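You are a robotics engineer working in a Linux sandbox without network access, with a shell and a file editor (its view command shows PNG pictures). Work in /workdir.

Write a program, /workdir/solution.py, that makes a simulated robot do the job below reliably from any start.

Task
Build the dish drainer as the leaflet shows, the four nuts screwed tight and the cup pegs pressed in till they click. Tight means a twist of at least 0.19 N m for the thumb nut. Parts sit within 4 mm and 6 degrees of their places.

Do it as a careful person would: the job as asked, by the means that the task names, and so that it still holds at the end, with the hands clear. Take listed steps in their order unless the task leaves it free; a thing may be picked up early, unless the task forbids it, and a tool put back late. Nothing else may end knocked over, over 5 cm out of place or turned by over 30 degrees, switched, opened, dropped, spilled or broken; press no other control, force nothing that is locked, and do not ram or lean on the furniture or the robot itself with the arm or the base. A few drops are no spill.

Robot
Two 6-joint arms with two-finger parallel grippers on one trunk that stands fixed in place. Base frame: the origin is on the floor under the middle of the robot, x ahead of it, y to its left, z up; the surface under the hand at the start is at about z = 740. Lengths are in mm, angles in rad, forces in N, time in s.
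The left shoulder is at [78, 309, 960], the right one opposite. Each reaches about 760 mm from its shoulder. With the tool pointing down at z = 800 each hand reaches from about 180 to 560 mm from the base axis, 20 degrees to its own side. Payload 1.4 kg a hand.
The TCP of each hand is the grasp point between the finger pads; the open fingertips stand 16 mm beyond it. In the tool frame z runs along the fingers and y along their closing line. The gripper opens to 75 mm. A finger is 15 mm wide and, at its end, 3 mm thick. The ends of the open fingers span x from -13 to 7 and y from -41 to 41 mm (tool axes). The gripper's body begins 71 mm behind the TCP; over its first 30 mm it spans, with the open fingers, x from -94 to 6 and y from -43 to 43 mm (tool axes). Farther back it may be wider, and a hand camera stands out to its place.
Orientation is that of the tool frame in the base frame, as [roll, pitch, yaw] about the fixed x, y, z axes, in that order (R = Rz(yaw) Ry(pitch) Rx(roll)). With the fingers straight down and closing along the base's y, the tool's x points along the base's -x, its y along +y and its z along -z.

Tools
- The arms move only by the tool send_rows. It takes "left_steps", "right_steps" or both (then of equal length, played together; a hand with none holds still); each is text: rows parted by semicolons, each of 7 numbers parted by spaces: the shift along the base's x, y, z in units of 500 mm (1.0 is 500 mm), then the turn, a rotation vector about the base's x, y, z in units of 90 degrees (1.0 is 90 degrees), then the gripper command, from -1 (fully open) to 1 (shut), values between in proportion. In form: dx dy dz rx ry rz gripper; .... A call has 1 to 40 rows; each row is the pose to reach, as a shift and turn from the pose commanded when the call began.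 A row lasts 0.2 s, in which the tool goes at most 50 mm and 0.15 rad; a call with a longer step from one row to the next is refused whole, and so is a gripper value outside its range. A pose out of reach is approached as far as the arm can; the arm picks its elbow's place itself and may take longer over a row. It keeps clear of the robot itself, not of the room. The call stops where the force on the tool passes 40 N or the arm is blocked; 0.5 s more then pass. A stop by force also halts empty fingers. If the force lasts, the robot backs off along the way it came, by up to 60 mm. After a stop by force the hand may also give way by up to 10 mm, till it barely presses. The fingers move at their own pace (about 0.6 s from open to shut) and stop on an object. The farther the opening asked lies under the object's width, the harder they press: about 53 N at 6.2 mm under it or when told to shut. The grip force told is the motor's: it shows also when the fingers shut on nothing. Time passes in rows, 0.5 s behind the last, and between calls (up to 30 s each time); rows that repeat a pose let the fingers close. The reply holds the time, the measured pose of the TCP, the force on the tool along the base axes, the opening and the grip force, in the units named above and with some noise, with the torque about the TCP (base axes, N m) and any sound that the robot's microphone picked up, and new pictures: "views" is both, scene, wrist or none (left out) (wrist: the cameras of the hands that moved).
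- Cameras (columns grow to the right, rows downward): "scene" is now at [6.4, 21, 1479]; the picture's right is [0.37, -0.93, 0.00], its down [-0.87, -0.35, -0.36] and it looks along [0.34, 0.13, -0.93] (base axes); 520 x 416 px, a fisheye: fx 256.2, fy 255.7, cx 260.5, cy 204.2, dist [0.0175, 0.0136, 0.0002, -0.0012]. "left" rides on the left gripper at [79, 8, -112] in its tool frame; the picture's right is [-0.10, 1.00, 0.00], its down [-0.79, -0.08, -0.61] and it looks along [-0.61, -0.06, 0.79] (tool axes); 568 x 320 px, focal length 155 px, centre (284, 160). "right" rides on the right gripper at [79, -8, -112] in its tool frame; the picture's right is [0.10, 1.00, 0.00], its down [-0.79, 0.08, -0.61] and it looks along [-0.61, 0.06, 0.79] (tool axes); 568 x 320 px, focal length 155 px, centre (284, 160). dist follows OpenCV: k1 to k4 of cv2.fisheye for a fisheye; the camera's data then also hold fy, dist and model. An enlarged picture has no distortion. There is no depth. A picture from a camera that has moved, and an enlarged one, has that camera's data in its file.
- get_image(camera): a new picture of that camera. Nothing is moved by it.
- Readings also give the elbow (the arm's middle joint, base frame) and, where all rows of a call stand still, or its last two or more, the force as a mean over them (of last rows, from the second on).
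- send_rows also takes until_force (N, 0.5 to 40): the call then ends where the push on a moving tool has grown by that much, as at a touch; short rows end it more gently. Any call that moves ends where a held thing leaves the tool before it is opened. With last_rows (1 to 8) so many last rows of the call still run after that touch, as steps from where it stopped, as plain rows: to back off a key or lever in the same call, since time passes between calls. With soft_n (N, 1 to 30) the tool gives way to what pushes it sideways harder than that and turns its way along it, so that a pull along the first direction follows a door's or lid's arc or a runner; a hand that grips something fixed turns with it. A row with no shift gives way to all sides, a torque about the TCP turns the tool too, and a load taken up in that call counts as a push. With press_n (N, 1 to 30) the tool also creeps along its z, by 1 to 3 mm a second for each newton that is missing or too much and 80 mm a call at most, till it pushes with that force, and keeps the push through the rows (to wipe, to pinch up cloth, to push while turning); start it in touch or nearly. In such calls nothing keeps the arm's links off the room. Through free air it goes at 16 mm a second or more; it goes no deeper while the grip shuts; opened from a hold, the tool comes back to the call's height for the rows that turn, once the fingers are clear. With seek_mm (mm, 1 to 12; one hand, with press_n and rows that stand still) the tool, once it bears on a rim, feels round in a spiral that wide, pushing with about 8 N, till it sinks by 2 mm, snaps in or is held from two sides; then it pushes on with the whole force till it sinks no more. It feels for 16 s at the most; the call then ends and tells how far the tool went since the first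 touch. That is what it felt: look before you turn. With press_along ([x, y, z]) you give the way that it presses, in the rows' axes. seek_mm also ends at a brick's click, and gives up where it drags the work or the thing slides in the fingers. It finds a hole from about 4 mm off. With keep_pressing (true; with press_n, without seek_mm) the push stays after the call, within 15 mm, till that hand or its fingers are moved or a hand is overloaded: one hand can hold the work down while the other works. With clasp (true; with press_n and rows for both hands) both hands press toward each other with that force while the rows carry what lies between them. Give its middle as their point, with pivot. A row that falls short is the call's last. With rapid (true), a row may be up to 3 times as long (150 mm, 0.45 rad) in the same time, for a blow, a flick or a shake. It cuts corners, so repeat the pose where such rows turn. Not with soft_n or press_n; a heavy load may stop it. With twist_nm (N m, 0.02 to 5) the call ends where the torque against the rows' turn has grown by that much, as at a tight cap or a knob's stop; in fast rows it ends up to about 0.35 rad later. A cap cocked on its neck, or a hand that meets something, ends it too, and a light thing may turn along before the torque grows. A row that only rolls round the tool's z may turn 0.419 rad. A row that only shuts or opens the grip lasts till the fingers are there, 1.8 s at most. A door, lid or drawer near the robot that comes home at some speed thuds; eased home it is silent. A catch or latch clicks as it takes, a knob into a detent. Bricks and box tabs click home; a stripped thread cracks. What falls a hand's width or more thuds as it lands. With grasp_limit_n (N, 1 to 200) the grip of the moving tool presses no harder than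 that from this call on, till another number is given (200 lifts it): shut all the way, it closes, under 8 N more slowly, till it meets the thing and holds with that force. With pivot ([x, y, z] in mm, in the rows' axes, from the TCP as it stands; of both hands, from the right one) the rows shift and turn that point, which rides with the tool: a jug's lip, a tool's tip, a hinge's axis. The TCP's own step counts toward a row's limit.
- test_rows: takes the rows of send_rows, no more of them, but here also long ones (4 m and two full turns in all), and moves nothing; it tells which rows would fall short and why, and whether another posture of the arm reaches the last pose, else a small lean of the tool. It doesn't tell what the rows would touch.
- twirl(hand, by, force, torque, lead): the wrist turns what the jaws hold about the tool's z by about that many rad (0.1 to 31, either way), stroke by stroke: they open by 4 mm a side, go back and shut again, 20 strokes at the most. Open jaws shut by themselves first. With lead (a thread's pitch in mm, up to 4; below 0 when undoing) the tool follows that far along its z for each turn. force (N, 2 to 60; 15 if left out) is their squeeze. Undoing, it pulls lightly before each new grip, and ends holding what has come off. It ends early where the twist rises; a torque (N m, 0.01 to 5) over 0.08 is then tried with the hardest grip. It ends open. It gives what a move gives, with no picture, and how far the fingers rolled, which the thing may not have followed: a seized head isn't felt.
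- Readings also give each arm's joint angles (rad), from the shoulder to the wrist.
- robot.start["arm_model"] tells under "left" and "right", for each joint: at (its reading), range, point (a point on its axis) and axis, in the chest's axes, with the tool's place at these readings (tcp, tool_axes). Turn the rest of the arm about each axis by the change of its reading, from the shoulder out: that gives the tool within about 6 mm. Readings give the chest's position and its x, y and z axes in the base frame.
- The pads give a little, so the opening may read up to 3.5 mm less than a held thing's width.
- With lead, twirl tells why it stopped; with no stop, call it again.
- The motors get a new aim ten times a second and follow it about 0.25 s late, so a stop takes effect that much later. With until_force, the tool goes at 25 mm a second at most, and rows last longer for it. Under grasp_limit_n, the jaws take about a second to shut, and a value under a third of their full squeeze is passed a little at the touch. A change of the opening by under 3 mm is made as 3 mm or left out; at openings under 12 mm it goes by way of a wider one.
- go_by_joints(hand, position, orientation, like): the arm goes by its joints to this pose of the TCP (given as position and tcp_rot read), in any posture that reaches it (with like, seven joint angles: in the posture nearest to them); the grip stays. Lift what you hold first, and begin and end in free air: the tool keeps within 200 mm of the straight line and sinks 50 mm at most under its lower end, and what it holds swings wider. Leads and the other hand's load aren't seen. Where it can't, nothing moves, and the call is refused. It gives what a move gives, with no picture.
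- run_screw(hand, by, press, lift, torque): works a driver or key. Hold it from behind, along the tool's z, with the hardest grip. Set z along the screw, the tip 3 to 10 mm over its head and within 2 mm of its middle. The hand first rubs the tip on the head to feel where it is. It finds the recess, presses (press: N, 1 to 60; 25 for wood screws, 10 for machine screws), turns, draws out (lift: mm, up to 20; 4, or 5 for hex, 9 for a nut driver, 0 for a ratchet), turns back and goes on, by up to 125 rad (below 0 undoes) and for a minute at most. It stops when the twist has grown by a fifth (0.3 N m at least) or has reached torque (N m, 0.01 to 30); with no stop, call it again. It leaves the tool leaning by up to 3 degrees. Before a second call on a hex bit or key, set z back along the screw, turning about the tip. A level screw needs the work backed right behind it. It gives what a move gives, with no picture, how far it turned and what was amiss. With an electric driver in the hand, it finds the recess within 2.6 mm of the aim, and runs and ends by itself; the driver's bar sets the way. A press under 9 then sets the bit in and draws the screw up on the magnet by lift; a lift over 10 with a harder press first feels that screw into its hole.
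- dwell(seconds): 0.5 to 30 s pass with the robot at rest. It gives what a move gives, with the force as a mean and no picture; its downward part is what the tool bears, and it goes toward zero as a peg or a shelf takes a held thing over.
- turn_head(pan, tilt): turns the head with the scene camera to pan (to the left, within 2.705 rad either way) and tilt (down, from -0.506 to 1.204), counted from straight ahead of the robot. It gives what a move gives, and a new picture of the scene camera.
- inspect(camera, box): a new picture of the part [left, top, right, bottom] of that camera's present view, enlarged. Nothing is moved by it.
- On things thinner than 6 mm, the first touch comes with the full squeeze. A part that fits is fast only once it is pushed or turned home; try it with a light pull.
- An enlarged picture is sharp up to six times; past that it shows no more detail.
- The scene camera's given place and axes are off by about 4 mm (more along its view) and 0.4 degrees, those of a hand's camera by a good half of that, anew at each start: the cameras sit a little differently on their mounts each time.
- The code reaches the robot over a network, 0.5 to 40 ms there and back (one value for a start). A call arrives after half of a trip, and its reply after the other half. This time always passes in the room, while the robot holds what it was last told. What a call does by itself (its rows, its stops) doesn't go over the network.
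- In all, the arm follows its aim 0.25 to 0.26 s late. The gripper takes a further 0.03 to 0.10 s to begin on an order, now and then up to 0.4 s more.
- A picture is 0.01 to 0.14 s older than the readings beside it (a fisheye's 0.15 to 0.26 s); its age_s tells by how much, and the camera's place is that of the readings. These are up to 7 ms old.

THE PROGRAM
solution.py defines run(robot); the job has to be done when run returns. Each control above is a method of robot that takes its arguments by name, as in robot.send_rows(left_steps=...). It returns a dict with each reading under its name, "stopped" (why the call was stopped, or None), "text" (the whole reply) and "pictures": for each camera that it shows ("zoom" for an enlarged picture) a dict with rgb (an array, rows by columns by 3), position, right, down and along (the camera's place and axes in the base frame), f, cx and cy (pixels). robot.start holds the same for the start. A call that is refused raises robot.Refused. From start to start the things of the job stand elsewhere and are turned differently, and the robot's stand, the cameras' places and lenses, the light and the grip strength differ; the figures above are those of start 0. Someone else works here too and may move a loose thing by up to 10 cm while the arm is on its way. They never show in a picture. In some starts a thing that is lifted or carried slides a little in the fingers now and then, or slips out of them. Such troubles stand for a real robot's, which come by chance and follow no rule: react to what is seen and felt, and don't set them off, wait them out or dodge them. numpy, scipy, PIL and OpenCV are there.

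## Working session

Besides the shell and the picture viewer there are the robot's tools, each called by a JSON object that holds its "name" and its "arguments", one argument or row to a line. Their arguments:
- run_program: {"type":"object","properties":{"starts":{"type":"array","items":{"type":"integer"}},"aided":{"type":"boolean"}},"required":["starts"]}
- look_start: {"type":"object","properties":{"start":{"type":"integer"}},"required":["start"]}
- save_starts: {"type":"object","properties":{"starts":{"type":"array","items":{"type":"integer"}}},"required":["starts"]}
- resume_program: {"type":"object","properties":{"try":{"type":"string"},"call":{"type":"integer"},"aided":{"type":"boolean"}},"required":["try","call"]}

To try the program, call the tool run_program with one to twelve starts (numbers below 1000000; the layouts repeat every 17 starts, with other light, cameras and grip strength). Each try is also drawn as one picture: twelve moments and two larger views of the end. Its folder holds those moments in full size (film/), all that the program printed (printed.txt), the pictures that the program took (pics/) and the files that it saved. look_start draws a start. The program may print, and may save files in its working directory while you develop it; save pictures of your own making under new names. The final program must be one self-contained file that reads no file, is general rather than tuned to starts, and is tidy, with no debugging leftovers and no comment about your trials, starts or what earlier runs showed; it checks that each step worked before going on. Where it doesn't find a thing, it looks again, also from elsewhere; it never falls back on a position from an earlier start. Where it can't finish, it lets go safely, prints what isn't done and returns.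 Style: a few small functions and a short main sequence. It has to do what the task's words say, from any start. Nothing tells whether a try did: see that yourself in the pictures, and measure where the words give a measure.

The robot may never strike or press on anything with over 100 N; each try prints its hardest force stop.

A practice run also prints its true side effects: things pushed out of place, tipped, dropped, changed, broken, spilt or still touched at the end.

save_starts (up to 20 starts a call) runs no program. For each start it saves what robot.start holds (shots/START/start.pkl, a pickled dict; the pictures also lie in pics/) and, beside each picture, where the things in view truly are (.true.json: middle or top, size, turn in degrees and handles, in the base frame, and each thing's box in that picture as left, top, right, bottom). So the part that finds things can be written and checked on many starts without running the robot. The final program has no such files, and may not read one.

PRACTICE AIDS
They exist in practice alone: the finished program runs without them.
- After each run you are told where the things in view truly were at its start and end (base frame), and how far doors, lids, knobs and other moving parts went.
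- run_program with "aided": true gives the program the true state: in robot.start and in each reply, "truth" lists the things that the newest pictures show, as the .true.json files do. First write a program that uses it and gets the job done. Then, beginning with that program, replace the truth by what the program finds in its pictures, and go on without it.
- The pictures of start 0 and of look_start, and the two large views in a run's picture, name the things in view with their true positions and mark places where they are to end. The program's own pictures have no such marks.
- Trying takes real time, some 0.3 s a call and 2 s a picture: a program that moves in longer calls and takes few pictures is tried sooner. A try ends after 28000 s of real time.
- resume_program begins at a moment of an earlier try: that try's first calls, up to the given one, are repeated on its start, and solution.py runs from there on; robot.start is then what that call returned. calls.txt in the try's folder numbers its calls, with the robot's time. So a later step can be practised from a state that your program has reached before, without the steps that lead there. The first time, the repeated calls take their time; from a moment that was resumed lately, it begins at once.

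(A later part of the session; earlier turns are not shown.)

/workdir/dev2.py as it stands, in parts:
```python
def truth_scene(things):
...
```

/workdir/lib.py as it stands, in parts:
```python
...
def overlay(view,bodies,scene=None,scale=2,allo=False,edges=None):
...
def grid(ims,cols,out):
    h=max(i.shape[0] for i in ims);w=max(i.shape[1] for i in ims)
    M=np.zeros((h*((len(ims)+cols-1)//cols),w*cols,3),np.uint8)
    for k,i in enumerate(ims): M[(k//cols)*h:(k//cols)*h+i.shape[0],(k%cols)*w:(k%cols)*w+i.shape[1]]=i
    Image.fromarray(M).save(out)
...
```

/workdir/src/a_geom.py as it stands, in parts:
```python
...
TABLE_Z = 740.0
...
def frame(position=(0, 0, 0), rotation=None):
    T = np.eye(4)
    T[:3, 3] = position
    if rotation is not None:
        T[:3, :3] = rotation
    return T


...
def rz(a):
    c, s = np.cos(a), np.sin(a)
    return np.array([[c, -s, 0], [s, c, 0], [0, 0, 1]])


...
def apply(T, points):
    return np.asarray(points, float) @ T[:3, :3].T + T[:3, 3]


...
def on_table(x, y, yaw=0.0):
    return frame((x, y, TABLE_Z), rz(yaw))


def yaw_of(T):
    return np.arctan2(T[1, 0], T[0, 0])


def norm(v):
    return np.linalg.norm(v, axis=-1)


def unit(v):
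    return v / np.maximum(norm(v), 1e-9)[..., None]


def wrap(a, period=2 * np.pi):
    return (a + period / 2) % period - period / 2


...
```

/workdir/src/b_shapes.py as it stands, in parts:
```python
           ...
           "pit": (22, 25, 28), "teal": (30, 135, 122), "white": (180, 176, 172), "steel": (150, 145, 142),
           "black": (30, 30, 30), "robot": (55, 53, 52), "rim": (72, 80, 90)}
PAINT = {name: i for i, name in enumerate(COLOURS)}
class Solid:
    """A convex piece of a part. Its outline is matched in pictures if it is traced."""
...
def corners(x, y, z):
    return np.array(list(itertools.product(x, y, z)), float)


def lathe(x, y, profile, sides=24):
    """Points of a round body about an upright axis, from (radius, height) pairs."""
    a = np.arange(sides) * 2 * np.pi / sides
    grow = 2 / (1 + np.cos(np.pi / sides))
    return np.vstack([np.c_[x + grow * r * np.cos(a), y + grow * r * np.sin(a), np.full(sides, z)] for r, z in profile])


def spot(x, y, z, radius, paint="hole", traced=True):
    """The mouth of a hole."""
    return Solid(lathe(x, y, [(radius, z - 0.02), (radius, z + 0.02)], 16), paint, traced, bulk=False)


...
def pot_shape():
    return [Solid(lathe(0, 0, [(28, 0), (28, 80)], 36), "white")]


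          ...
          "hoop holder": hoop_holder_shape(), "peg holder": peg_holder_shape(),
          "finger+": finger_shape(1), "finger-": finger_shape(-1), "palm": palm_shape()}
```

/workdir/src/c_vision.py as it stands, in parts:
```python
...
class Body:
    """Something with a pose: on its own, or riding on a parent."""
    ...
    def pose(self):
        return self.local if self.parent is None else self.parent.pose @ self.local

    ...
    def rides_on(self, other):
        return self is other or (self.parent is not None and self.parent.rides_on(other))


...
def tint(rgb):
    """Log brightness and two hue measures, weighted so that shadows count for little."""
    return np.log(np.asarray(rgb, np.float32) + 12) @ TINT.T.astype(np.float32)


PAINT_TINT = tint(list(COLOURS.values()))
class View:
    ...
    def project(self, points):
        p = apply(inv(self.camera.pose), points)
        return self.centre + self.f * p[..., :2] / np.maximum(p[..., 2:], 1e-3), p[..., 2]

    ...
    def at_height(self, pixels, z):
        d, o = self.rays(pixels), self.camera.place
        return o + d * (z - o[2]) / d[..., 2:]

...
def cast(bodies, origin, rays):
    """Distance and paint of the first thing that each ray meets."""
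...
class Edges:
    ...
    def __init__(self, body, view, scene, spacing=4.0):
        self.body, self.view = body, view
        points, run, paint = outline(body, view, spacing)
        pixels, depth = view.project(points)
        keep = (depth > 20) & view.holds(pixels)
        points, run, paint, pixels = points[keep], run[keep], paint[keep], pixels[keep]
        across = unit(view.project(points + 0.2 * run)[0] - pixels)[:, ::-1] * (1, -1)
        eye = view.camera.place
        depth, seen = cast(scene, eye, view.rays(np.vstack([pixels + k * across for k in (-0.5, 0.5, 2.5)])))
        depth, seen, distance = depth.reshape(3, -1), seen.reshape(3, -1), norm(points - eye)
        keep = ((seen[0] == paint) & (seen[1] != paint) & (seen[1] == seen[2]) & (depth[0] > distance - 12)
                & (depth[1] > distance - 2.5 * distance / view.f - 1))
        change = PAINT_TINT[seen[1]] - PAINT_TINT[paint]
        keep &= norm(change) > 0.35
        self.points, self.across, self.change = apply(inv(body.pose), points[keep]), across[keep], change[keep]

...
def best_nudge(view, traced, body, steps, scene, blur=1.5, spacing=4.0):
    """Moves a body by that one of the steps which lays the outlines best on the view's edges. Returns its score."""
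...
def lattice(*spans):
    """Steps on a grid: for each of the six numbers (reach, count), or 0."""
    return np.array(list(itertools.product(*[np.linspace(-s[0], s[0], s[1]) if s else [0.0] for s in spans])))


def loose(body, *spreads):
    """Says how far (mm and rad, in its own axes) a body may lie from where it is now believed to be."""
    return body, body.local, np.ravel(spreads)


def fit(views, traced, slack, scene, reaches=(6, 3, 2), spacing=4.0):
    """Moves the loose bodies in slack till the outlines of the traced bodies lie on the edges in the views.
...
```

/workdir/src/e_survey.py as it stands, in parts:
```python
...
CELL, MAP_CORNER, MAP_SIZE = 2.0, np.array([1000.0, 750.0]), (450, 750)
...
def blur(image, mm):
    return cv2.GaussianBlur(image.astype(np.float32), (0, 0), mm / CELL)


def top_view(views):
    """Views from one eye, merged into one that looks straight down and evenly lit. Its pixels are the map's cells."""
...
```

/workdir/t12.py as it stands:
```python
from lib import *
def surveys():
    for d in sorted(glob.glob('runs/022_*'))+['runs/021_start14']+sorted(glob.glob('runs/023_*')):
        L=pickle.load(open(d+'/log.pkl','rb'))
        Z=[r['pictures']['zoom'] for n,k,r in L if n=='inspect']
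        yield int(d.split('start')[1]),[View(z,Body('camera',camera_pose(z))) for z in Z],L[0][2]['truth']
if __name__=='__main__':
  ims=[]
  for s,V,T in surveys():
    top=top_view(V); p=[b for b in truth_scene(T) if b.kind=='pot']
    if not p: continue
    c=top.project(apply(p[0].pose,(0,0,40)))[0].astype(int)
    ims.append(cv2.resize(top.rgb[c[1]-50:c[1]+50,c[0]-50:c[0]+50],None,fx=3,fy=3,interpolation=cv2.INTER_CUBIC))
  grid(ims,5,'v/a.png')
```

View /workdir/v/a.png

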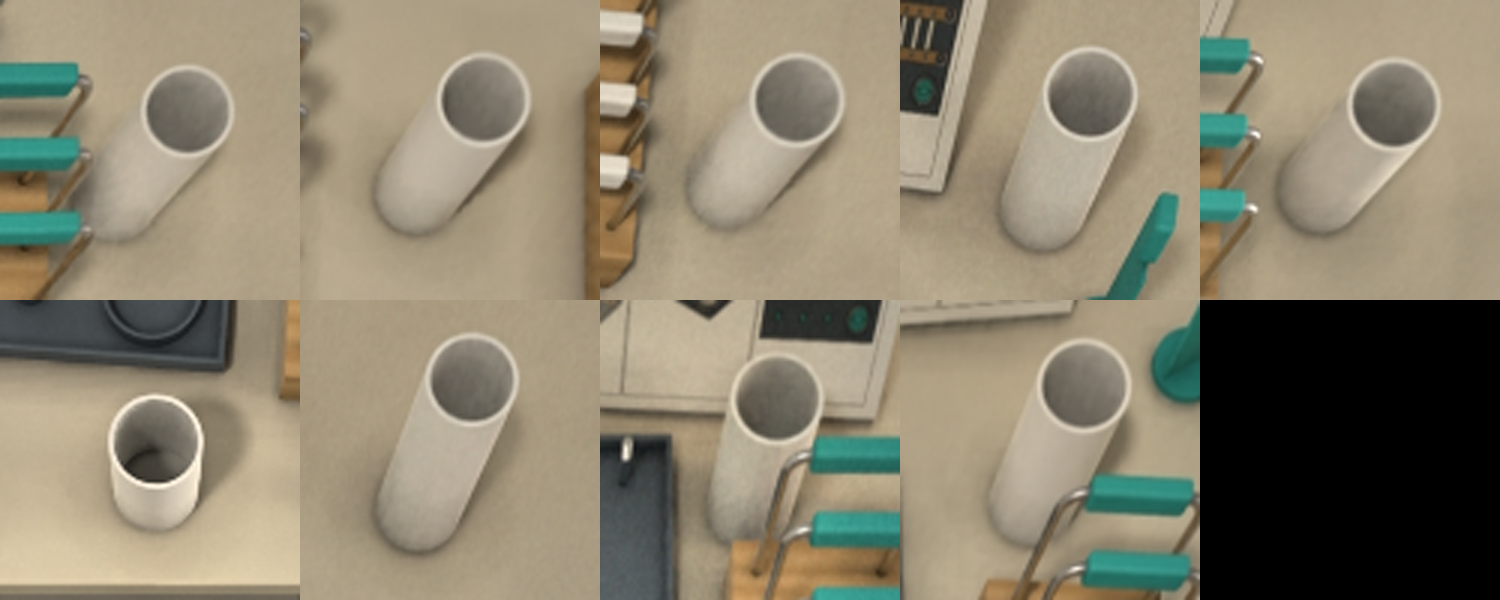

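```bash
cd /workdir && cat >> src/e_survey.py <<'E'


def paint_masks(top):
    bright, warm, green = np.moveaxis(tint(top.smooth) - PAINT_TINT[PAINT["table"]], -1, 0)
    grey = (abs(warm + 0.15) < 0.3) & (abs(green) < 0.25)
    masks = {"teal": (warm < -0.8) & (green > 0.4), "wood": warm > 0.3,
             "tray": (warm < -0.3) & (green < 0.3) & (bright < -0.2), "black": grey & (bright < -0.7),
             "white": grey & (bright > blur(bright, 8) + 0.05), "shade": grey & (bright < -0.1)}
    return {PAINT[name]: mask for name, mask in masks.items()}


def fill(image, pixels, value):
    cv2.fillConvexPoly(image, cv2.convexHull((pixels.clip(-3000, 3000) * 16).astype(np.int32)), value, shift=4)


def grow(mask, mm):
    return cv2.distanceTransform((~mask).astype(np.uint8), cv2.DIST_L2, 5) * CELL <= mm


def covered(top, bodies, margin):
    """The pixels behind some bodies."""
    mask = np.zeros(MAP_SIZE, np.uint8)
    for body in bodies:
        for solid in body.solids:
            pixels, depth = top.project(apply(body.pose, solid.corners))
            if depth.min() > 1:
                fill(mask, pixels, 1)
    return grow(mask > 0, margin)


def extent(bodies):
    return np.vstack([apply(body.pose, solid.corners) for body in bodies for solid in body.solids])


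def probes(family, paints):
    """Points of each paint that the bodies show from above, and points of the table around them."""
    points = extent(family)
    x, y = np.linspace(points.min(0) - 14, points.max(0) + 14, 90).T[:2]
    eye = np.array([x.mean(), y.mean(), 20000])
    rays = unit(corners(x, y, [TABLE_Z]) - eye)
    depth, paint = cast(family, eye, rays)
    hits = eye + rays * np.minimum(depth, eye[2] - TABLE_Z)[:, None]
    clear = ndimage.distance_transform_edt((depth > 9e4).reshape(90, 90), (x[1] - x[0], y[1] - y[0])).ravel()
    some = lambda mask: np.random.default_rng(0).permutation(hits[mask])[:32]
    return {p: some(paint == p) for p in paints if (paint == p).any()}, some((clear > 8) & (clear < 16))


def likely_moves(top, masks, family, count):
    """Moves over the table that lay the bodies on pixels of their paints, the best first."""
    inside, around = probes(family, masks)
    lead = next(iter(inside))
    anchor = inside[lead][norm(inside[lead] - inside[lead].mean(0)).argmin()]
    pixels = np.random.default_rng(0).permutation(np.argwhere(masks[lead]))[:2500, ::-1]
    if not len(pixels):
        return []
    places, eye = top.at_height(pixels, anchor[2]), top.camera.place
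    turns = [rz(yaw) for yaw in np.radians(np.arange(0, 360, 5))]

    def share(mask, points, R):
        offsets = (points - anchor) @ R.T + (0, 0, anchor[2] - eye[2])
        scale = (eye[2] - TABLE_Z) / -offsets[:, 2:]
        cells = cells_of(eye[:2] + (places[:, None, :2] - eye[:2] + offsets[:, :2]) * scale)
        return mask[cells].mean(1)

    score = np.array([np.mean([share(masks[p], inside[p], R) for p in inside], 0) - 0.5 * share(masks[lead], around, R)
                      for R in turns])
    middle, moves = extent(family).mean(0), []
    middles = np.array([places + R @ (middle - anchor) for R in turns])
    while len(moves) < count and score.max() > 0.3:
        i, j = np.unravel_index(score.argmax(), score.shape)
        moves.append((score[i, j], frame(places[j] - turns[i] @ anchor, turns[i])))
        score[norm(middles - middles[i, j]) < 25] = 0
    return moves


def cells_of(points):
    cells = np.clip((MAP_CORNER - points[..., :2]) / CELL + 0.5, 0, np.array(MAP_SIZE) - 1).astype(int)
    return cells[..., 0], cells[..., 1]


def sliding(body, mm, rad):
    """The slack of a body that lies on the table."""
    level = abs(body.pose[2, :3])
    return loose(body, mm * (1 - level), rad * level * (body.kind not in ROUND))


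def find(top, body, family, known):
    """Looks for a body, with all that rides on it, where the known bodies leave room. Returns how well it fits."""
    hidden = covered(top, known, 3)
    masks = {paint: mask & ~hidden for paint, mask in paint_masks(top).items()}
    believed, scene = body.local, known + family
    start = body.local = on_table(0, 0) @ UPRIGHT
    trials = [(0.0, believed)]
    for score, move in likely_moves(top, masks, family, 8):
        for flip in (0, np.pi)[:1 + (body.kind == "base")]:
            body.local = move @ start @ frame(rotation=rz(flip))
            turn = 0 if body.kind in ROUND else (0.06, 7)
            best_nudge(top, family, body, lattice((12, 9), (12, 9), 0, 0, 0, turn), scene, spacing=3)
            share, _ = fit([top], family, [sliding(body, 8, 0.2)], scene, (3, 2), 2)
            trials.append((score * np.mean(list(share.values())), body.local))
    quality, body.local = max(trials, key=lambda trial: trial[0])
    find.trials = trials  # DEV
    return quality
E
python - <<'E'
import re
p='/workdir/src/b_shapes.py'; s=open(p).read()
s=s.replace('"rim": (72, 80, 90)}','"shade": (112, 108, 100)}')
s=s.replace('''return [Solid(lathe(0, 0, [(28, 0), (28, 80)], 36), "white")]''','''return [Solid(lathe(0, 0, [(28, 0), (28, 80)], 36), "white"), spot(0, 0, 80, 25.5, "shade")]''')
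s=s.replace('''(radius, z + 0.02)], 16), paint''','''(radius, z + 0.02)], 16 if radius < 10 else 36), paint''')
s=s.replace('''          "finger+": finger''','''          "plate": [Solid(corners((-200, 165), (-442, 442), (785, 840)), "robot", False)],
          "finger+": finger''')
s=s.rstrip('\n')+'\nROUND = ("nut", "peg", "pot")\nUPRIGHT = np.eye(4)\n\n\n'
open(p,'w').write(s)
p='/workdir/src/c_vision.py'; s=open(p).read()
s=s.replace('norm(change) > 0.35','norm(change) > 0.3')
open(p,'w').write(s)
E
cat > t13.py <<'E'
from t12 import *
import time,sys
def new_kit():
    B=[Body(k,on_table(0,0)) for k in ['base','hoop holder','peg holder','rail','rail','divider','pot']+['nut']*4]
    B+=[Body('tall hoop' if i>2 else 'low hoop',frame((42*(i-2.5),0,5)),B[1]) for i in range(6)]
    B+=[Body('peg',frame((55*i,0,5)),B[2]) for i in (-1,0,1)]
    return B
if __name__=='__main__':
  ims=[]
  for s,V,T in surveys():
    if len(sys.argv)>1 and str(s) not in sys.argv: continue
    t0=time.time(); top=top_view(V); S=truth_scene(T); B=new_kit(); known=[Body('plate',np.eye(4))]; out=[]
    for b in B[:11]:
        fam=[c for c in B if c.rides_on(b)]
        q=find(top,b,fam,known); known+=fam
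        tr=[c for c in S if c.kind==b.kind] or [c for c in S if c.kind==fam[-1].kind]
        me=b if not tr or tr[0].kind==b.kind else None
        d=min([norm(c.place-f.place) for c in tr for f in fam if f.kind==c.kind]+[999])
        far=[t[0] for t in find.trials if norm(t[1][:3,3]-b.place)>25 or b.kind=='base' and abs(wrap(yaw_of(t[1])-yaw_of(b.pose)))>1]
        out.append(f'{b.kind[:4]} {q:.2f}/{max(far+[0]):.2f} {d:.0f}'+(f' y{np.degrees(wrap(yaw_of(b.pose)-yaw_of(tr[0].pose),2*np.pi if b.kind=="base" else np.pi)):.0f}' if b.kind in('base','divider') and tr else ''))
    print(s,'%.0fs'%(time.time()-t0),' | '.join(out))
    ims.append(overlay(top,B,known,1))
  grid(ims[:6],2,'v/a.png')
E
python t13.py
```

```text
17 7s base 0.79/0.77 3 y0 | hoop 0.68/0.36 3 | peg  0.94/0.46 7 | rail 0.91/0.68 5 | rail 0.68/0.40 6 | divi 0.66/0.10 5 y82 | pot 0.75/0.24 4 | nut 1.00/1.00 2 | nut 1.00/1.00 2 | nut 1.00/0.87 6 | nut 0.87/0.86 5
19 6s base 0.84/0.68 7 y-1 | hoop 0.65/0.36 6 | peg  0.96/0.48 9 | rail 0.66/0.65 8 | rail 0.64/0.43 8 | divi 0.69/0.14 5 y-71 | pot 0.85/0.24 5 | nut 1.00/1.00 5 | nut 1.00/0.86 6 | nut 0.86/0.83 9 | nut 0.83/0.82 420
20 6s base 0.89/0.77 6 y0 | hoop 0.69/0.37 5 | peg  0.83/0.39 7 | rail 0.92/0.67 6 | rail 0.63/0.43 6 | divi 0.97/0.10 6 y0 | pot 0.71/0.29 7 | nut 1.00/1.00 6 | nut 1.00/0.83 6 | nut 0.83/0.83 7 | nut 0.83/0.65 6
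23 6s base 0.80/0.69 3 y-0 | hoop 0.61/0.32 6 | peg  0.83/0.39 4 | rail 0.58/0.57 2 | rail 0.73/0.39 2 | divi 0.17/0.07 21 y-30 | pot 0.95/0.33 8 | nut 0.95/0.92 4 | nut 0.92/0.91 5 | nut 0.91/0.88 3 | nut 0.87/0.75 3
24 6s base 1.00/0.84 5 y-0 | hoop 0.60/0.31 1 | peg  0.91/0.42 5 | rail 0.78/0.59 4 | rail 0.60/0.36 4 | divi 0.98/0.04 3 y0 | pot 0.82/0.23 2 | nut 1.00/1.00 6 | nut 1.00/1.00 4 | nut 1.00/0.97 4 | nut 0.97/0.51 5
25 7s base 0.84/0.67 7 y-0 | hoop 0.63/0.36 7 | peg  0.95/0.48 6 | rail 0.82/0.61 8 | rail 0.59/0.39 7 | divi 0.74/0.26 9 y-58 | pot 0.88/0.18 8 | nut 1.00/1.00 8 | nut 1.00/1.00 9 | nut 1.00/0.92 9 | nut 0.96/0.73 9
27 7s base 1.00/0.87 6 y-0 | hoop 0.64/0.35 6 | peg  0.92/0.43 4 | rail 0.72/0.67 5 | rail 0.66/0.35 4 | divi 0.49/0.18 6 y-46 | pot 0.88/0.23 7 | nut 1.00/1.00 6 | nut 1.00/1.00 5 | nut 1.00/1.00 5 | nut 1.00/0.57 6
32 7s base 0.99/0.79 7 y-0 | hoop 0.63/0.34 4 | peg  0.86/0.38 7 | rail 0.84/0.63 7 | rail 0.63/0.42 6 | divi 0.98/0.23 6 y-1 | pot 0.59/0.24 6 | nut 1.00/1.00 4 | nut 1.00/0.88 3 | nut 0.88/0.87 4 | nut 0.87/0.67 6
14 6s base 0.95/0.82 3 y0 | hoop 0.66/0.38 3 | peg  0.85/0.40 3 | rail 0.64/0.59 2 | rail 0.61/0.40 1 | divi 0.87/0.13 5 y61 | pot 0.75/0.16 5 | nut 1.00/1.00 3 | nut 1.00/0.86 1 | nut 0.86/0.83 1 | nut 0.83/0.76 1
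```

{"name": "run_program", "arguments": {
  "starts": [18,21,22,26,28,29,30,33],
  "aided": true
}}

```text
start 18: the program ran to its end; ended at 13 s after 11 calls; force stops 0; side effects: none; picture: runs/023_start18/film.png
truly, at the start (base frame, mm): drainer base middle [505.0, -83.0, 761.0], turned -91.0 degrees; drainer rail middle [454.0, 111.0, 750.0], turned 2.0 degrees; drainer rail middle [445.0, 158.0, 750.0], turned 0.0 degrees; tall hoop middle [542.0, -337.0, 806.0], turned -3.0 degrees; tall hoop middle [500.0, -335.0, 806.0], turned -3.0 degrees; tall hoop middle [458.0, -333.0, 806.0], turned -3.0 degrees; low hoop middle [416.0, -330.0, 788.0], turned -3.0 degrees; low hoop middle [374.0, -328.0, 788.0], turned -3.0 degrees; low hoop middle [332.0, -326.0, 788.0], turned -3.0 degrees; cutlery pot middle [610.0, -414.0, 780.0], turned 2.0 degrees; pot divider middle [435.0, -479.0, 790.0], turned 97.0 degrees; thumb nut middle [341.0, -33.0, 747.0], turned 12.0 degrees; thumb nut middle [289.0, -200.0, 747.0], turned -22.0 degrees; thumb nut middle [274.0, -335.0, 747.0], turned 119.0 degrees; thumb nut middle [311.0, -481.0, 747.0], turned 58.0 degrees; cup peg middle [392.0, 230.0, 795.0], turned -52.0 degrees
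truly, at the end (base frame, mm): drainer base middle [505.0, -83.0, 761.0], turned -91.0 degrees; drainer rail middle [454.0, 111.0, 750.0], turned 2.0 degrees; drainer rail middle [445.0, 158.0, 750.0], turned 0.0 degrees; tall hoop middle [542.0, -337.0, 806.0], turned -3.0 degrees; tall hoop middle [500.0, -335.0, 806.0], turned -3.0 degrees; tall hoop middle [458.0, -333.0, 806.0], turned -3.0 degrees; low hoop middle [416.0, -330.0, 788.0], turned -3.0 degrees; low hoop middle [374.0, -328.0, 788.0], turned -3.0 degrees; low hoop middle [332.0, -326.0, 788.0], turned -3.0 degrees; cutlery pot middle [610.0, -414.0, 780.0], turned 2.0 degrees; pot divider middle [435.0, -479.0, 790.0], turned 97.0 degrees; thumb nut middle [341.0, -33.0, 747.0], turned 12.0 degrees; thumb nut middle [289.0, -200.0, 747.0], turned -22.0 degrees; thumb nut middle [274.0, -335.0, 747.0], turned 119.0 degrees; thumb nut middle [311.0, -481.0, 747.0], turned 58.0 degrees; cup peg middle [392.0, 230.0, 795.0], turned -52.0 degrees

start 21: the program ran to its end; ended at 11 s after 11 calls; force stops 0; side effects: none; picture: runs/023_start21/film.png
truly, at the start (base frame, mm): drainer base middle [530.0, 57.0, 761.0], turned -83.0 degrees; drainer rail middle [457.0, 253.0, 750.0], turned 1.0 degrees; drainer rail middle [447.0, 299.0, 750.0], turned 0.0 degrees; tall hoop middle [532.0, -188.0, 806.0], turned -2.0 degrees; tall hoop middle [490.0, -187.0, 806.0], turned -2.0 degrees; tall hoop middle [448.0, -185.0, 806.0], turned -2.0 degrees; low hoop middle [406.0, -183.0, 788.0], turned -2.0 degrees; low hoop middle [364.0, -182.0, 788.0], turned -2.0 degrees; low hoop middle [322.0, -180.0, 788.0], turned -2.0 degrees; cutlery pot middle [495.0, -355.0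, 780.0], turned 41.0 degrees; pot divider middle [374.0, -371.0, 790.0], turned -137.0 degrees; thumb nut middle [259.0, 305.0, 747.0], turned -92.0 degrees; thumb nut middle [275.0, 41.0, 747.0], turned 164.0 degrees; thumb nut middle [364.0, 155.0, 747.0], turned -48.0 degrees; thumb nut middle [332.0, 67.0, 747.0], turned -55.0 degrees; cup peg middle [355.0, 377.0, 795.0], turned -59.0 degrees
truly, at the end (base frame, mm): drainer base middle [530.0, 57.0, 761.0], turned -83.0 degrees; drainer rail middle [457.0, 253.0, 750.0], turned 1.0 degrees; drainer rail middle [447.0, 299.0, 750.0], turned 0.0 degrees; tall hoop middle [532.0, -188.0, 806.0], turned -2.0 degrees; tall hoop middle [490.0, -187.0, 806.0], turned -2.0 degrees; tall hoop middle [448.0, -185.0, 806.0], turned -2.0 degrees; low hoop middle [406.0, -183.0, 788.0], turned -2.0 degrees; low hoop middle [364.0, -182.0, 788.0], turned -2.0 degrees; low hoop middle [322.0, -180.0, 788.0], turned -2.0 degrees; cutlery pot middle [495.0, -355.0, 780.0], turned 41.0 degrees; pot divider middle [374.0, -371.0, 790.0], turned -137.0 degrees; thumb nut middle [259.0, 305.0, 747.0], turned -92.0 degrees; thumb nut middle [275.0, 41.0, 747.0], turned 164.0 degrees; thumb nut middle [364.0, 155.0, 747.0], turned -48.0 degrees; thumb nut middle [332.0, 67.0, 747.0], turned -55.0 degrees; cup peg middle [355.0, 377.0, 795.0], turned -59.0 degrees

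start 22: the program ran to its end; ended at 10 s after 11 calls; force stops 0; side effects: none; picture: runs/023_start22/film.png
truly, at the start (base frame, mm): drainer base middle [529.0, 60.0, 761.0], turned -89.0 degrees; drainer rail middle [492.0, 256.0, 750.0], turned -1.0 degrees; drainer rail middle [665.0, 315.0, 750.0], turned 173.0 degrees; tall hoop middle [585.0, -195.0, 806.0], turned 0.0 degrees; tall hoop middle [543.0, -195.0, 806.0], turned 0.0 degrees; tall hoop middle [501.0, -195.0, 806.0], turned 0.0 degrees; low hoop middle [459.0, -195.0, 788.0], turned 0.0 degrees; low hoop middle [417.0, -195.0, 788.0], turned 0.0 degrees; low hoop middle [375.0, -195.0, 788.0], turned 0.0 degrees; cutlery pot middle [503.0, -333.0, 780.0], turned 152.0 degrees; pot divider middle [393.0, -315.0, 790.0], turned 2.0 degrees; thumb nut middle [321.0, 359.0, 747.0], turned 48.0 degrees; thumb nut middle [312.0, 275.0, 747.0], turned -56.0 degrees; thumb nut middle [433.0, 319.0, 747.0], turned 151.0 degrees; thumb nut middle [352.0, -39.0, 747.0], turned 135.0 degrees; cup peg middle [437.0, 437.0, 795.0], turned -93.0 degrees
truly, at the end (base frame, mm): drainer base middle [529.0, 60.0, 761.0], turned -89.0 degrees; drainer rail middle [492.0, 256.0, 750.0], turned -1.0 degrees; drainer rail middle [665.0, 315.0, 750.0], turned 173.0 degrees; tall hoop middle [585.0, -195.0, 806.0], turned 0.0 degrees; tall hoop middle [543.0, -195.0, 806.0], turned 0.0 degrees; tall hoop middle [501.0, -195.0, 806.0], turned 0.0 degrees; low hoop middle [459.0, -195.0, 788.0], turned 0.0 degrees; low hoop middle [417.0, -195.0, 788.0], turned 0.0 degrees; low hoop middle [375.0, -195.0, 788.0], turned 0.0 degrees; cutlery pot middle [503.0, -333.0, 780.0],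 turned 152.0 degrees; pot divider middle [393.0, -315.0, 790.0], turned 2.0 degrees; thumb nut middle [321.0, 359.0, 747.0], turned 48.0 degrees; thumb nut middle [312.0, 275.0, 747.0], turned -56.0 degrees; thumb nut middle [433.0, 319.0, 747.0], turned 151.0 degrees; thumb nut middle [352.0, -39.0, 747.0], turned 135.0 degrees; cup peg middle [437.0, 437.0, 795.0], turned -93.0 degrees

start 26: the program ran to its end; ended at 12 s after 11 calls; force stops 0; side effects: none; picture: runs/023_start26/film.png
truly, at the start (base frame, mm): drainer base middle [364.0, 50.0, 761.0], turned -91.0 degrees; drainer rail middle [362.0, 249.0, 750.0], turned 5.0 degrees; drainer rail middle [362.0, 307.0, 750.0], turned 0.0 degrees; tall hoop middle [458.0, -193.0, 806.0], turned -2.0 degrees; tall hoop middle [416.0, -192.0, 806.0], turned -2.0 degrees; tall hoop middle [374.0, -191.0, 806.0], turned -2.0 degrees; low hoop middle [332.0, -189.0, 788.0], turned -2.0 degrees; low hoop middle [290.0, -188.0, 788.0], turned -2.0 degrees; low hoop middle [248.0, -187.0, 788.0], turned -2.0 degrees; cutlery pot middle [452.0, -372.0, 780.0], turned -141.0 degrees; pot divider middle [357.0, -316.0, 790.0], turned 48.0 degrees; thumb nut middle [260.0, 376.0, 747.0], turned -23.0 degrees; thumb nut middle [513.0, -74.0, 747.0], turned 123.0 degrees; thumb nut middle [181.0, -50.0, 747.0], turned 13.0 degrees; thumb nut middle [242.0, -363.0, 747.0], turned 21.0 degrees; cup peg middle [340.0, 385.0, 795.0], turned -77.0 degrees
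truly, at the end (base frame, mm): drainer base middle [364.0, 50.0, 761.0], turned -91.0 degrees; drainer rail middle [362.0, 249.0, 750.0], turned 5.0 degrees; drainer rail middle [362.0, 307.0, 750.0], turned 0.0 degrees; tall hoop middle [458.0, -193.0, 806.0], turned -2.0 degrees; tall hoop middle [416.0, -192.0, 806.0], turned -2.0 degrees; tall hoop middle [374.0, -191.0, 806.0], turned -2.0 degrees; low hoop middle [332.0, -189.0, 788.0], turned -2.0 degrees; low hoop middle [290.0, -188.0, 788.0], turned -2.0 degrees; low hoop middle [248.0, -187.0, 788.0], turned -2.0 degrees; cutlery pot middle [452.0, -372.0, 780.0], turned -141.0 degrees; pot divider middle [357.0, -316.0, 790.0], turned 48.0 degrees; thumb nut middle [260.0, 376.0, 747.0], turned -23.0 degrees; thumb nut middle [513.0, -74.0, 747.0], turned 123.0 degrees; thumb nut middle [181.0, -50.0, 747.0], turned 13.0 degrees; thumb nut middle [242.0, -363.0, 747.0], turned 21.0 degrees; cup peg middle [340.0, 385.0, 795.0], turned -77.0 degrees

start 28: the program ran to its end; ended at 10 s after 11 calls; force stops 0; side effects: none; picture: runs/023_start28/film.png
truly, at the start (base frame, mm): drainer base middle [464.0, -30.0, 761.0], turned -89.0 degrees; drainer rail middle [439.0, 164.0, 750.0], turned 0.0 degrees; drainer rail middle [417.0, 234.0, 750.0], turned -1.0 degrees; tall hoop middle [633.0, -316.0, 806.0], turned 0.0 degrees; tall hoop middle [591.0, -316.0, 806.0], turned 0.0 degrees; tall hoop middle [549.0, -316.0, 806.0], turned 0.0 degrees; low hoop middle [507.0, -316.0, 788.0], turned 0.0 degrees; low hoop middle [465.0, -316.0, 788.0], turned 0.0 degrees; low hoop middle [423.0, -316.0, 788.0], turned 0.0 degrees; cutlery pot middle [634.0, -116.0, 780.0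], turned -95.0 degrees; pot divider middle [342.0, -283.0, 790.0], turned -38.0 degrees; thumb nut middle [315.0, -124.0, 747.0], turned 85.0 degrees; thumb nut middle [268.0, -232.0, 747.0], turned -150.0 degrees; thumb nut middle [283.0, 50.0, 747.0], turned -124.0 degrees; thumb nut middle [377.0, -410.0, 747.0], turned 116.0 degrees; cup peg middle [432.0, 360.0, 795.0], turned -115.0 degrees
truly, at the end (base frame, mm): drainer base middle [464.0, -30.0, 761.0], turned -89.0 degrees; drainer rail middle [439.0, 164.0, 750.0], turned 0.0 degrees; drainer rail middle [417.0, 234.0, 750.0], turned -1.0 degrees; tall hoop middle [633.0, -316.0, 806.0], turned 0.0 degrees; tall hoop middle [591.0, -316.0, 806.0], turned 0.0 degrees; tall hoop middle [549.0, -316.0, 806.0], turned 0.0 degrees; low hoop middle [507.0, -316.0, 788.0], turned 0.0 degrees; low hoop middle [465.0, -316.0, 788.0], turned 0.0 degrees; low hoop middle [423.0, -316.0, 788.0], turned 0.0 degrees; cutlery pot middle [634.0, -116.0, 780.0], turned -95.0 degrees; pot divider middle [342.0, -283.0, 790.0], turned -38.0 degrees; thumb nut middle [315.0, -124.0, 747.0], turned 85.0 degrees; thumb nut middle [268.0, -232.0, 747.0], turned -150.0 degrees; thumb nut middle [283.0, 50.0, 747.0], turned -124.0 degrees; thumb nut middle [377.0, -410.0, 747.0], turned 116.0 degrees; cup peg middle [432.0, 360.0, 795.0], turned -115.0 degrees

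start 29: the program ran to its end; ended at 14 s after 11 calls; force stops 0; side effects: none; picture: runs/023_start29/film.png
truly, at the start (base frame, mm): drainer base middle [474.0, -48.0, 761.0], turned -89.0 degrees; drainer rail middle [389.0, 154.0, 750.0], turned -2.0 degrees; drainer rail middle [478.0, 240.0, 750.0], turned 1.0 degrees; tall hoop middle [512.0, -276.0, 806.0], turned -1.0 degrees; tall hoop middle [470.0, -275.0, 806.0], turned -1.0 degrees; tall hoop middle [428.0, -274.0, 806.0], turned -1.0 degrees; low hoop middle [386.0, -273.0, 788.0], turned -1.0 degrees; low hoop middle [344.0, -272.0, 788.0], turned -1.0 degrees; low hoop middle [302.0, -272.0, 788.0], turned -1.0 degrees; cutlery pot middle [351.0, -498.0, 780.0], turned 178.0 degrees; pot divider middle [429.0, -431.0, 790.0], turned 34.0 degrees; thumb nut middle [298.0, -28.0, 747.0], turned -130.0 degrees; thumb nut middle [320.0, 307.0, 747.0], turned 162.0 degrees; thumb nut middle [324.0, -83.0, 747.0], turned 24.0 degrees; thumb nut middle [275.0, -171.0, 747.0], turned 178.0 degrees; cup peg middle [458.0, 313.0, 795.0], turned -76.0 degrees
truly, at the end (base frame, mm): drainer base middle [474.0, -48.0, 761.0], turned -89.0 degrees; drainer rail middle [389.0, 154.0, 750.0], turned -2.0 degrees; drainer rail middle [478.0, 240.0, 750.0], turned 1.0 degrees; tall hoop middle [512.0, -276.0, 806.0], turned -1.0 degrees; tall hoop middle [470.0, -275.0, 806.0], turned -1.0 degrees; tall hoop middle [428.0, -274.0, 806.0], turned -1.0 degrees; low hoop middle [386.0, -273.0, 788.0], turned -1.0 degrees; low hoop middle [344.0, -272.0, 788.0], turned -1.0 degrees; low hoop middle [302.0, -272.0, 788.0], turned -1.0 degrees; cutlery pot middle [351.0, -498.0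, 780.0], turned 178.0 degrees; pot divider middle [429.0, -431.0, 790.0], turned 34.0 degrees; thumb nut middle [298.0, -28.0, 747.0], turned -130.0 degrees; thumb nut middle [320.0, 307.0, 747.0], turned 162.0 degrees; thumb nut middle [324.0, -83.0, 747.0], turned 24.0 degrees; thumb nut middle [275.0, -171.0, 747.0], turned 178.0 degrees; cup peg middle [458.0, 313.0, 795.0], turned -76.0 degrees

start 30: the program ran to its end; ended at 13 s after 11 calls; force stops 0; side effects: none; picture: runs/023_start30/film.png
truly, at the start (base frame, mm): drainer base middle [441.0, 44.0, 761.0], turned -90.0 degrees; drainer rail middle [377.0, 247.0, 750.0], turned -1.0 degrees; drainer rail middle [338.0, 314.0, 750.0], turned -3.0 degrees; tall hoop middle [537.0, -197.0, 806.0], turned -2.0 degrees; tall hoop middle [495.0, -195.0, 806.0], turned -2.0 degrees; tall hoop middle [453.0, -193.0, 806.0], turned -2.0 degrees; low hoop middle [411.0, -191.0, 788.0], turned -2.0 degrees; low hoop middle [369.0, -190.0, 788.0], turned -2.0 degrees; low hoop middle [327.0, -188.0, 788.0], turned -2.0 degrees; cutlery pot middle [583.0, -338.0, 780.0], turned 150.0 degrees; pot divider middle [303.0, -333.0, 790.0], turned -113.0 degrees; thumb nut middle [316.0, 419.0, 747.0], turned 18.0 degrees; thumb nut middle [240.0, -199.0, 747.0], turned 89.0 degrees; thumb nut middle [207.0, -313.0, 747.0], turned 49.0 degrees; thumb nut middle [228.0, -122.0, 747.0], turned -130.0 degrees; cup peg middle [415.0, 404.0, 795.0], turned -95.0 degrees
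truly, at the end (base frame, mm): drainer base middle [441.0, 44.0, 761.0], turned -90.0 degrees; drainer rail middle [377.0, 247.0, 750.0], turned -1.0 degrees; drainer rail middle [338.0, 314.0, 750.0], turned -3.0 degrees; tall hoop middle [537.0, -197.0, 806.0], turned -2.0 degrees; tall hoop middle [495.0, -195.0, 806.0], turned -2.0 degrees; tall hoop middle [453.0, -193.0, 806.0], turned -2.0 degrees; low hoop middle [411.0, -191.0, 788.0], turned -2.0 degrees; low hoop middle [369.0, -190.0, 788.0], turned -2.0 degrees; low hoop middle [327.0, -188.0, 788.0], turned -2.0 degrees; cutlery pot middle [583.0, -338.0, 780.0], turned 150.0 degrees; pot divider middle [303.0, -333.0, 790.0], turned -113.0 degrees; thumb nut middle [316.0, 419.0, 747.0], turned 18.0 degrees; thumb nut middle [240.0, -199.0, 747.0], turned 89.0 degrees; thumb nut middle [207.0, -313.0, 747.0], turned 49.0 degrees; thumb nut middle [228.0, -122.0, 747.0], turned -130.0 degrees; cup peg middle [415.0, 404.0, 795.0], turned -95.0 degrees

start 33: the program ran to its end; ended at 11 s after 11 calls; force stops 0; side effects: none; picture: runs/023_start33/film.png
truly, at the start (base frame, mm): drainer base middle [449.0, -42.0, 761.0], turned -91.0 degrees; drainer rail middle [385.0, 158.0, 750.0], turned 179.0 degrees; drainer rail middle [462.0, 217.0, 750.0], turned -178.0 degrees; tall hoop middle [475.0, -320.0, 806.0], turned -2.0 degrees; tall hoop middle [433.0, -319.0, 806.0], turned -2.0 degrees; tall hoop middle [391.0, -317.0, 806.0], turned -2.0 degrees; low hoop middle [349.0, -316.0, 788.0], turned -2.0 degrees; low hoop middle [307.0, -315.0, 788.0], turned -2.0 degrees; low hoop middle [265.0, -313.0, 788.0], turned -2.0 degrees; cutlery pot middle [251.0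, -433.0, 780.0], turned 32.0 degrees; pot divider middle [256.0, -104.0, 790.0], turned 89.0 degrees; thumb nut middle [288.0, -214.0, 747.0], turned -118.0 degrees; thumb nut middle [213.0, -310.0, 747.0], turned 80.0 degrees; thumb nut middle [242.0, 89.0, 747.0], turned -89.0 degrees; thumb nut middle [546.0, -282.0, 747.0], turned 23.0 degrees; cup peg middle [358.0, 299.0, 795.0], turned -72.0 degrees
truly, at the end (base frame, mm): drainer base middle [449.0, -42.0, 761.0], turned -91.0 degrees; drainer rail middle [385.0, 158.0, 750.0], turned 179.0 degrees; drainer rail middle [462.0, 217.0, 750.0], turned -178.0 degrees; tall hoop middle [475.0, -320.0, 806.0], turned -2.0 degrees; tall hoop middle [433.0, -319.0, 806.0], turned -2.0 degrees; tall hoop middle [391.0, -317.0, 806.0], turned -2.0 degrees; low hoop middle [349.0, -316.0, 788.0], turned -2.0 degrees; low hoop middle [307.0, -315.0, 788.0], turned -2.0 degrees; low hoop middle [265.0, -313.0, 788.0], turned -2.0 degrees; cutlery pot middle [251.0, -433.0, 780.0], turned 32.0 degrees; pot divider middle [256.0, -104.0, 790.0], turned 89.0 degrees; thumb nut middle [288.0, -214.0, 747.0], turned -118.0 degrees; thumb nut middle [213.0, -310.0, 747.0], turned 80.0 degrees; thumb nut middle [242.0, 89.0, 747.0], turned -89.0 degrees; thumb nut middle [546.0, -282.0, 747.0], turned 23.0 degrees; cup peg middle [358.0, 299.0, 795.0], turned -72.0 degrees
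```

```bash
cd /workdir && python t13.py 18 21 22 26 28 29 30 33 >/tmp/o; cat /tmp/o; python t13.py 17 19 23 25 26 32 >/dev/null
```

```text
18 7s base 0.87/0.79 8 y-0 | hoop 0.66/0.35 10 | peg  0.89/0.43 8 | rail 0.68/0.57 8 | rail 0.66/0.33 9 | divi 0.79/0.18 12 y60 | pot 0.81/0.28 12 | nut 1.00/1.00 10 | nut 1.00/1.00 11 | nut 1.00/1.00 9 | nut 1.00/0.70 9
21 7s base 0.90/0.77 11 y-0 | hoop 0.60/0.33 9 | peg  0.89/0.42 10 | rail 0.81/0.78 9 | rail 0.74/0.40 9 | divi 0.37/0.35 44 y-59 | pot 0.85/0.19 10 | nut 1.00/1.00 9 | nut 1.00/0.96 9 | nut 0.96/0.83 9 | nut 0.83/0.79 9
22 6s base 0.67/0.63 7 y-0 | hoop 0.65/0.36 6 | peg  0.94/0.47 11 | rail 0.81/0.80 11 | rail 0.78/0.53 9 | divi 0.98/0.13 5 y1 | pot 0.73/0.23 5 | nut 1.00/0.96 9 | nut 0.96/0.91 7 | nut 1.00/0.91 8 | nut 0.91/0.60 8
26 7s base 0.83/0.81 4 y-0 | hoop 0.55/0.30 4 | peg  0.94/0.43 5 | rail 0.87/0.80 5 | rail 0.82/0.46 4 | divi 0.43/0.36 4 y-86 | pot 0.88/0.26 4 | nut 1.00/1.00 5 | nut 1.00/0.96 5 | nut 0.96/0.52 5 | nut 0.46/0.46 485
28 6s base 0.85/0.70 5 y0 | hoop 0.65/0.36 7 | peg  0.98/0.46 5 | rail 0.88/0.66 5 | rail 0.66/0.39 4 | divi 1.00/0.08 7 y3 | pot 0.66/0.28 6 | nut 1.00/1.00 9 | nut 1.00/1.00 6 | nut 1.00/0.83 7 | nut 0.83/0.73 5
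29 7s base 0.99/0.86 10 y0 | hoop 0.60/0.30 10 | peg  0.89/0.39 8 | rail 0.64/0.61 8 | rail 0.61/0.37 9 | divi 0.52/0.25 12 y-28 | pot 0.79/0.21 13 | nut 1.00/1.00 9 | nut 1.00/1.00 10 | nut 1.00/1.00 10 | nut 1.00/0.62 10
30 7s base 0.83/0.68 6 y-0 | hoop 0.59/0.32 6 | peg  0.93/0.45 7 | rail 0.75/0.74 5 | rail 0.76/0.46 6 | divi 0.67/0.06 6 y-62 | pot 0.92/0.29 10 | nut 1.00/1.00 5 | nut 1.00/1.00 6 | nut 1.00/1.00 6 | nut 1.00/0.61 6
33 6s base 0.98/0.83 1 y1 | hoop 0.66/0.33 1 | peg  0.88/0.42 4 | rail 0.64/0.63 2 | rail 0.62/0.39 4 | divi 0.63/0.00 1 y-79 | pot 0.67/0.37 0 | nut 1.00/1.00 1 | nut 1.00/1.00 0 | nut 1.00/1.00 1 | nut 0.97/0.86 1
```

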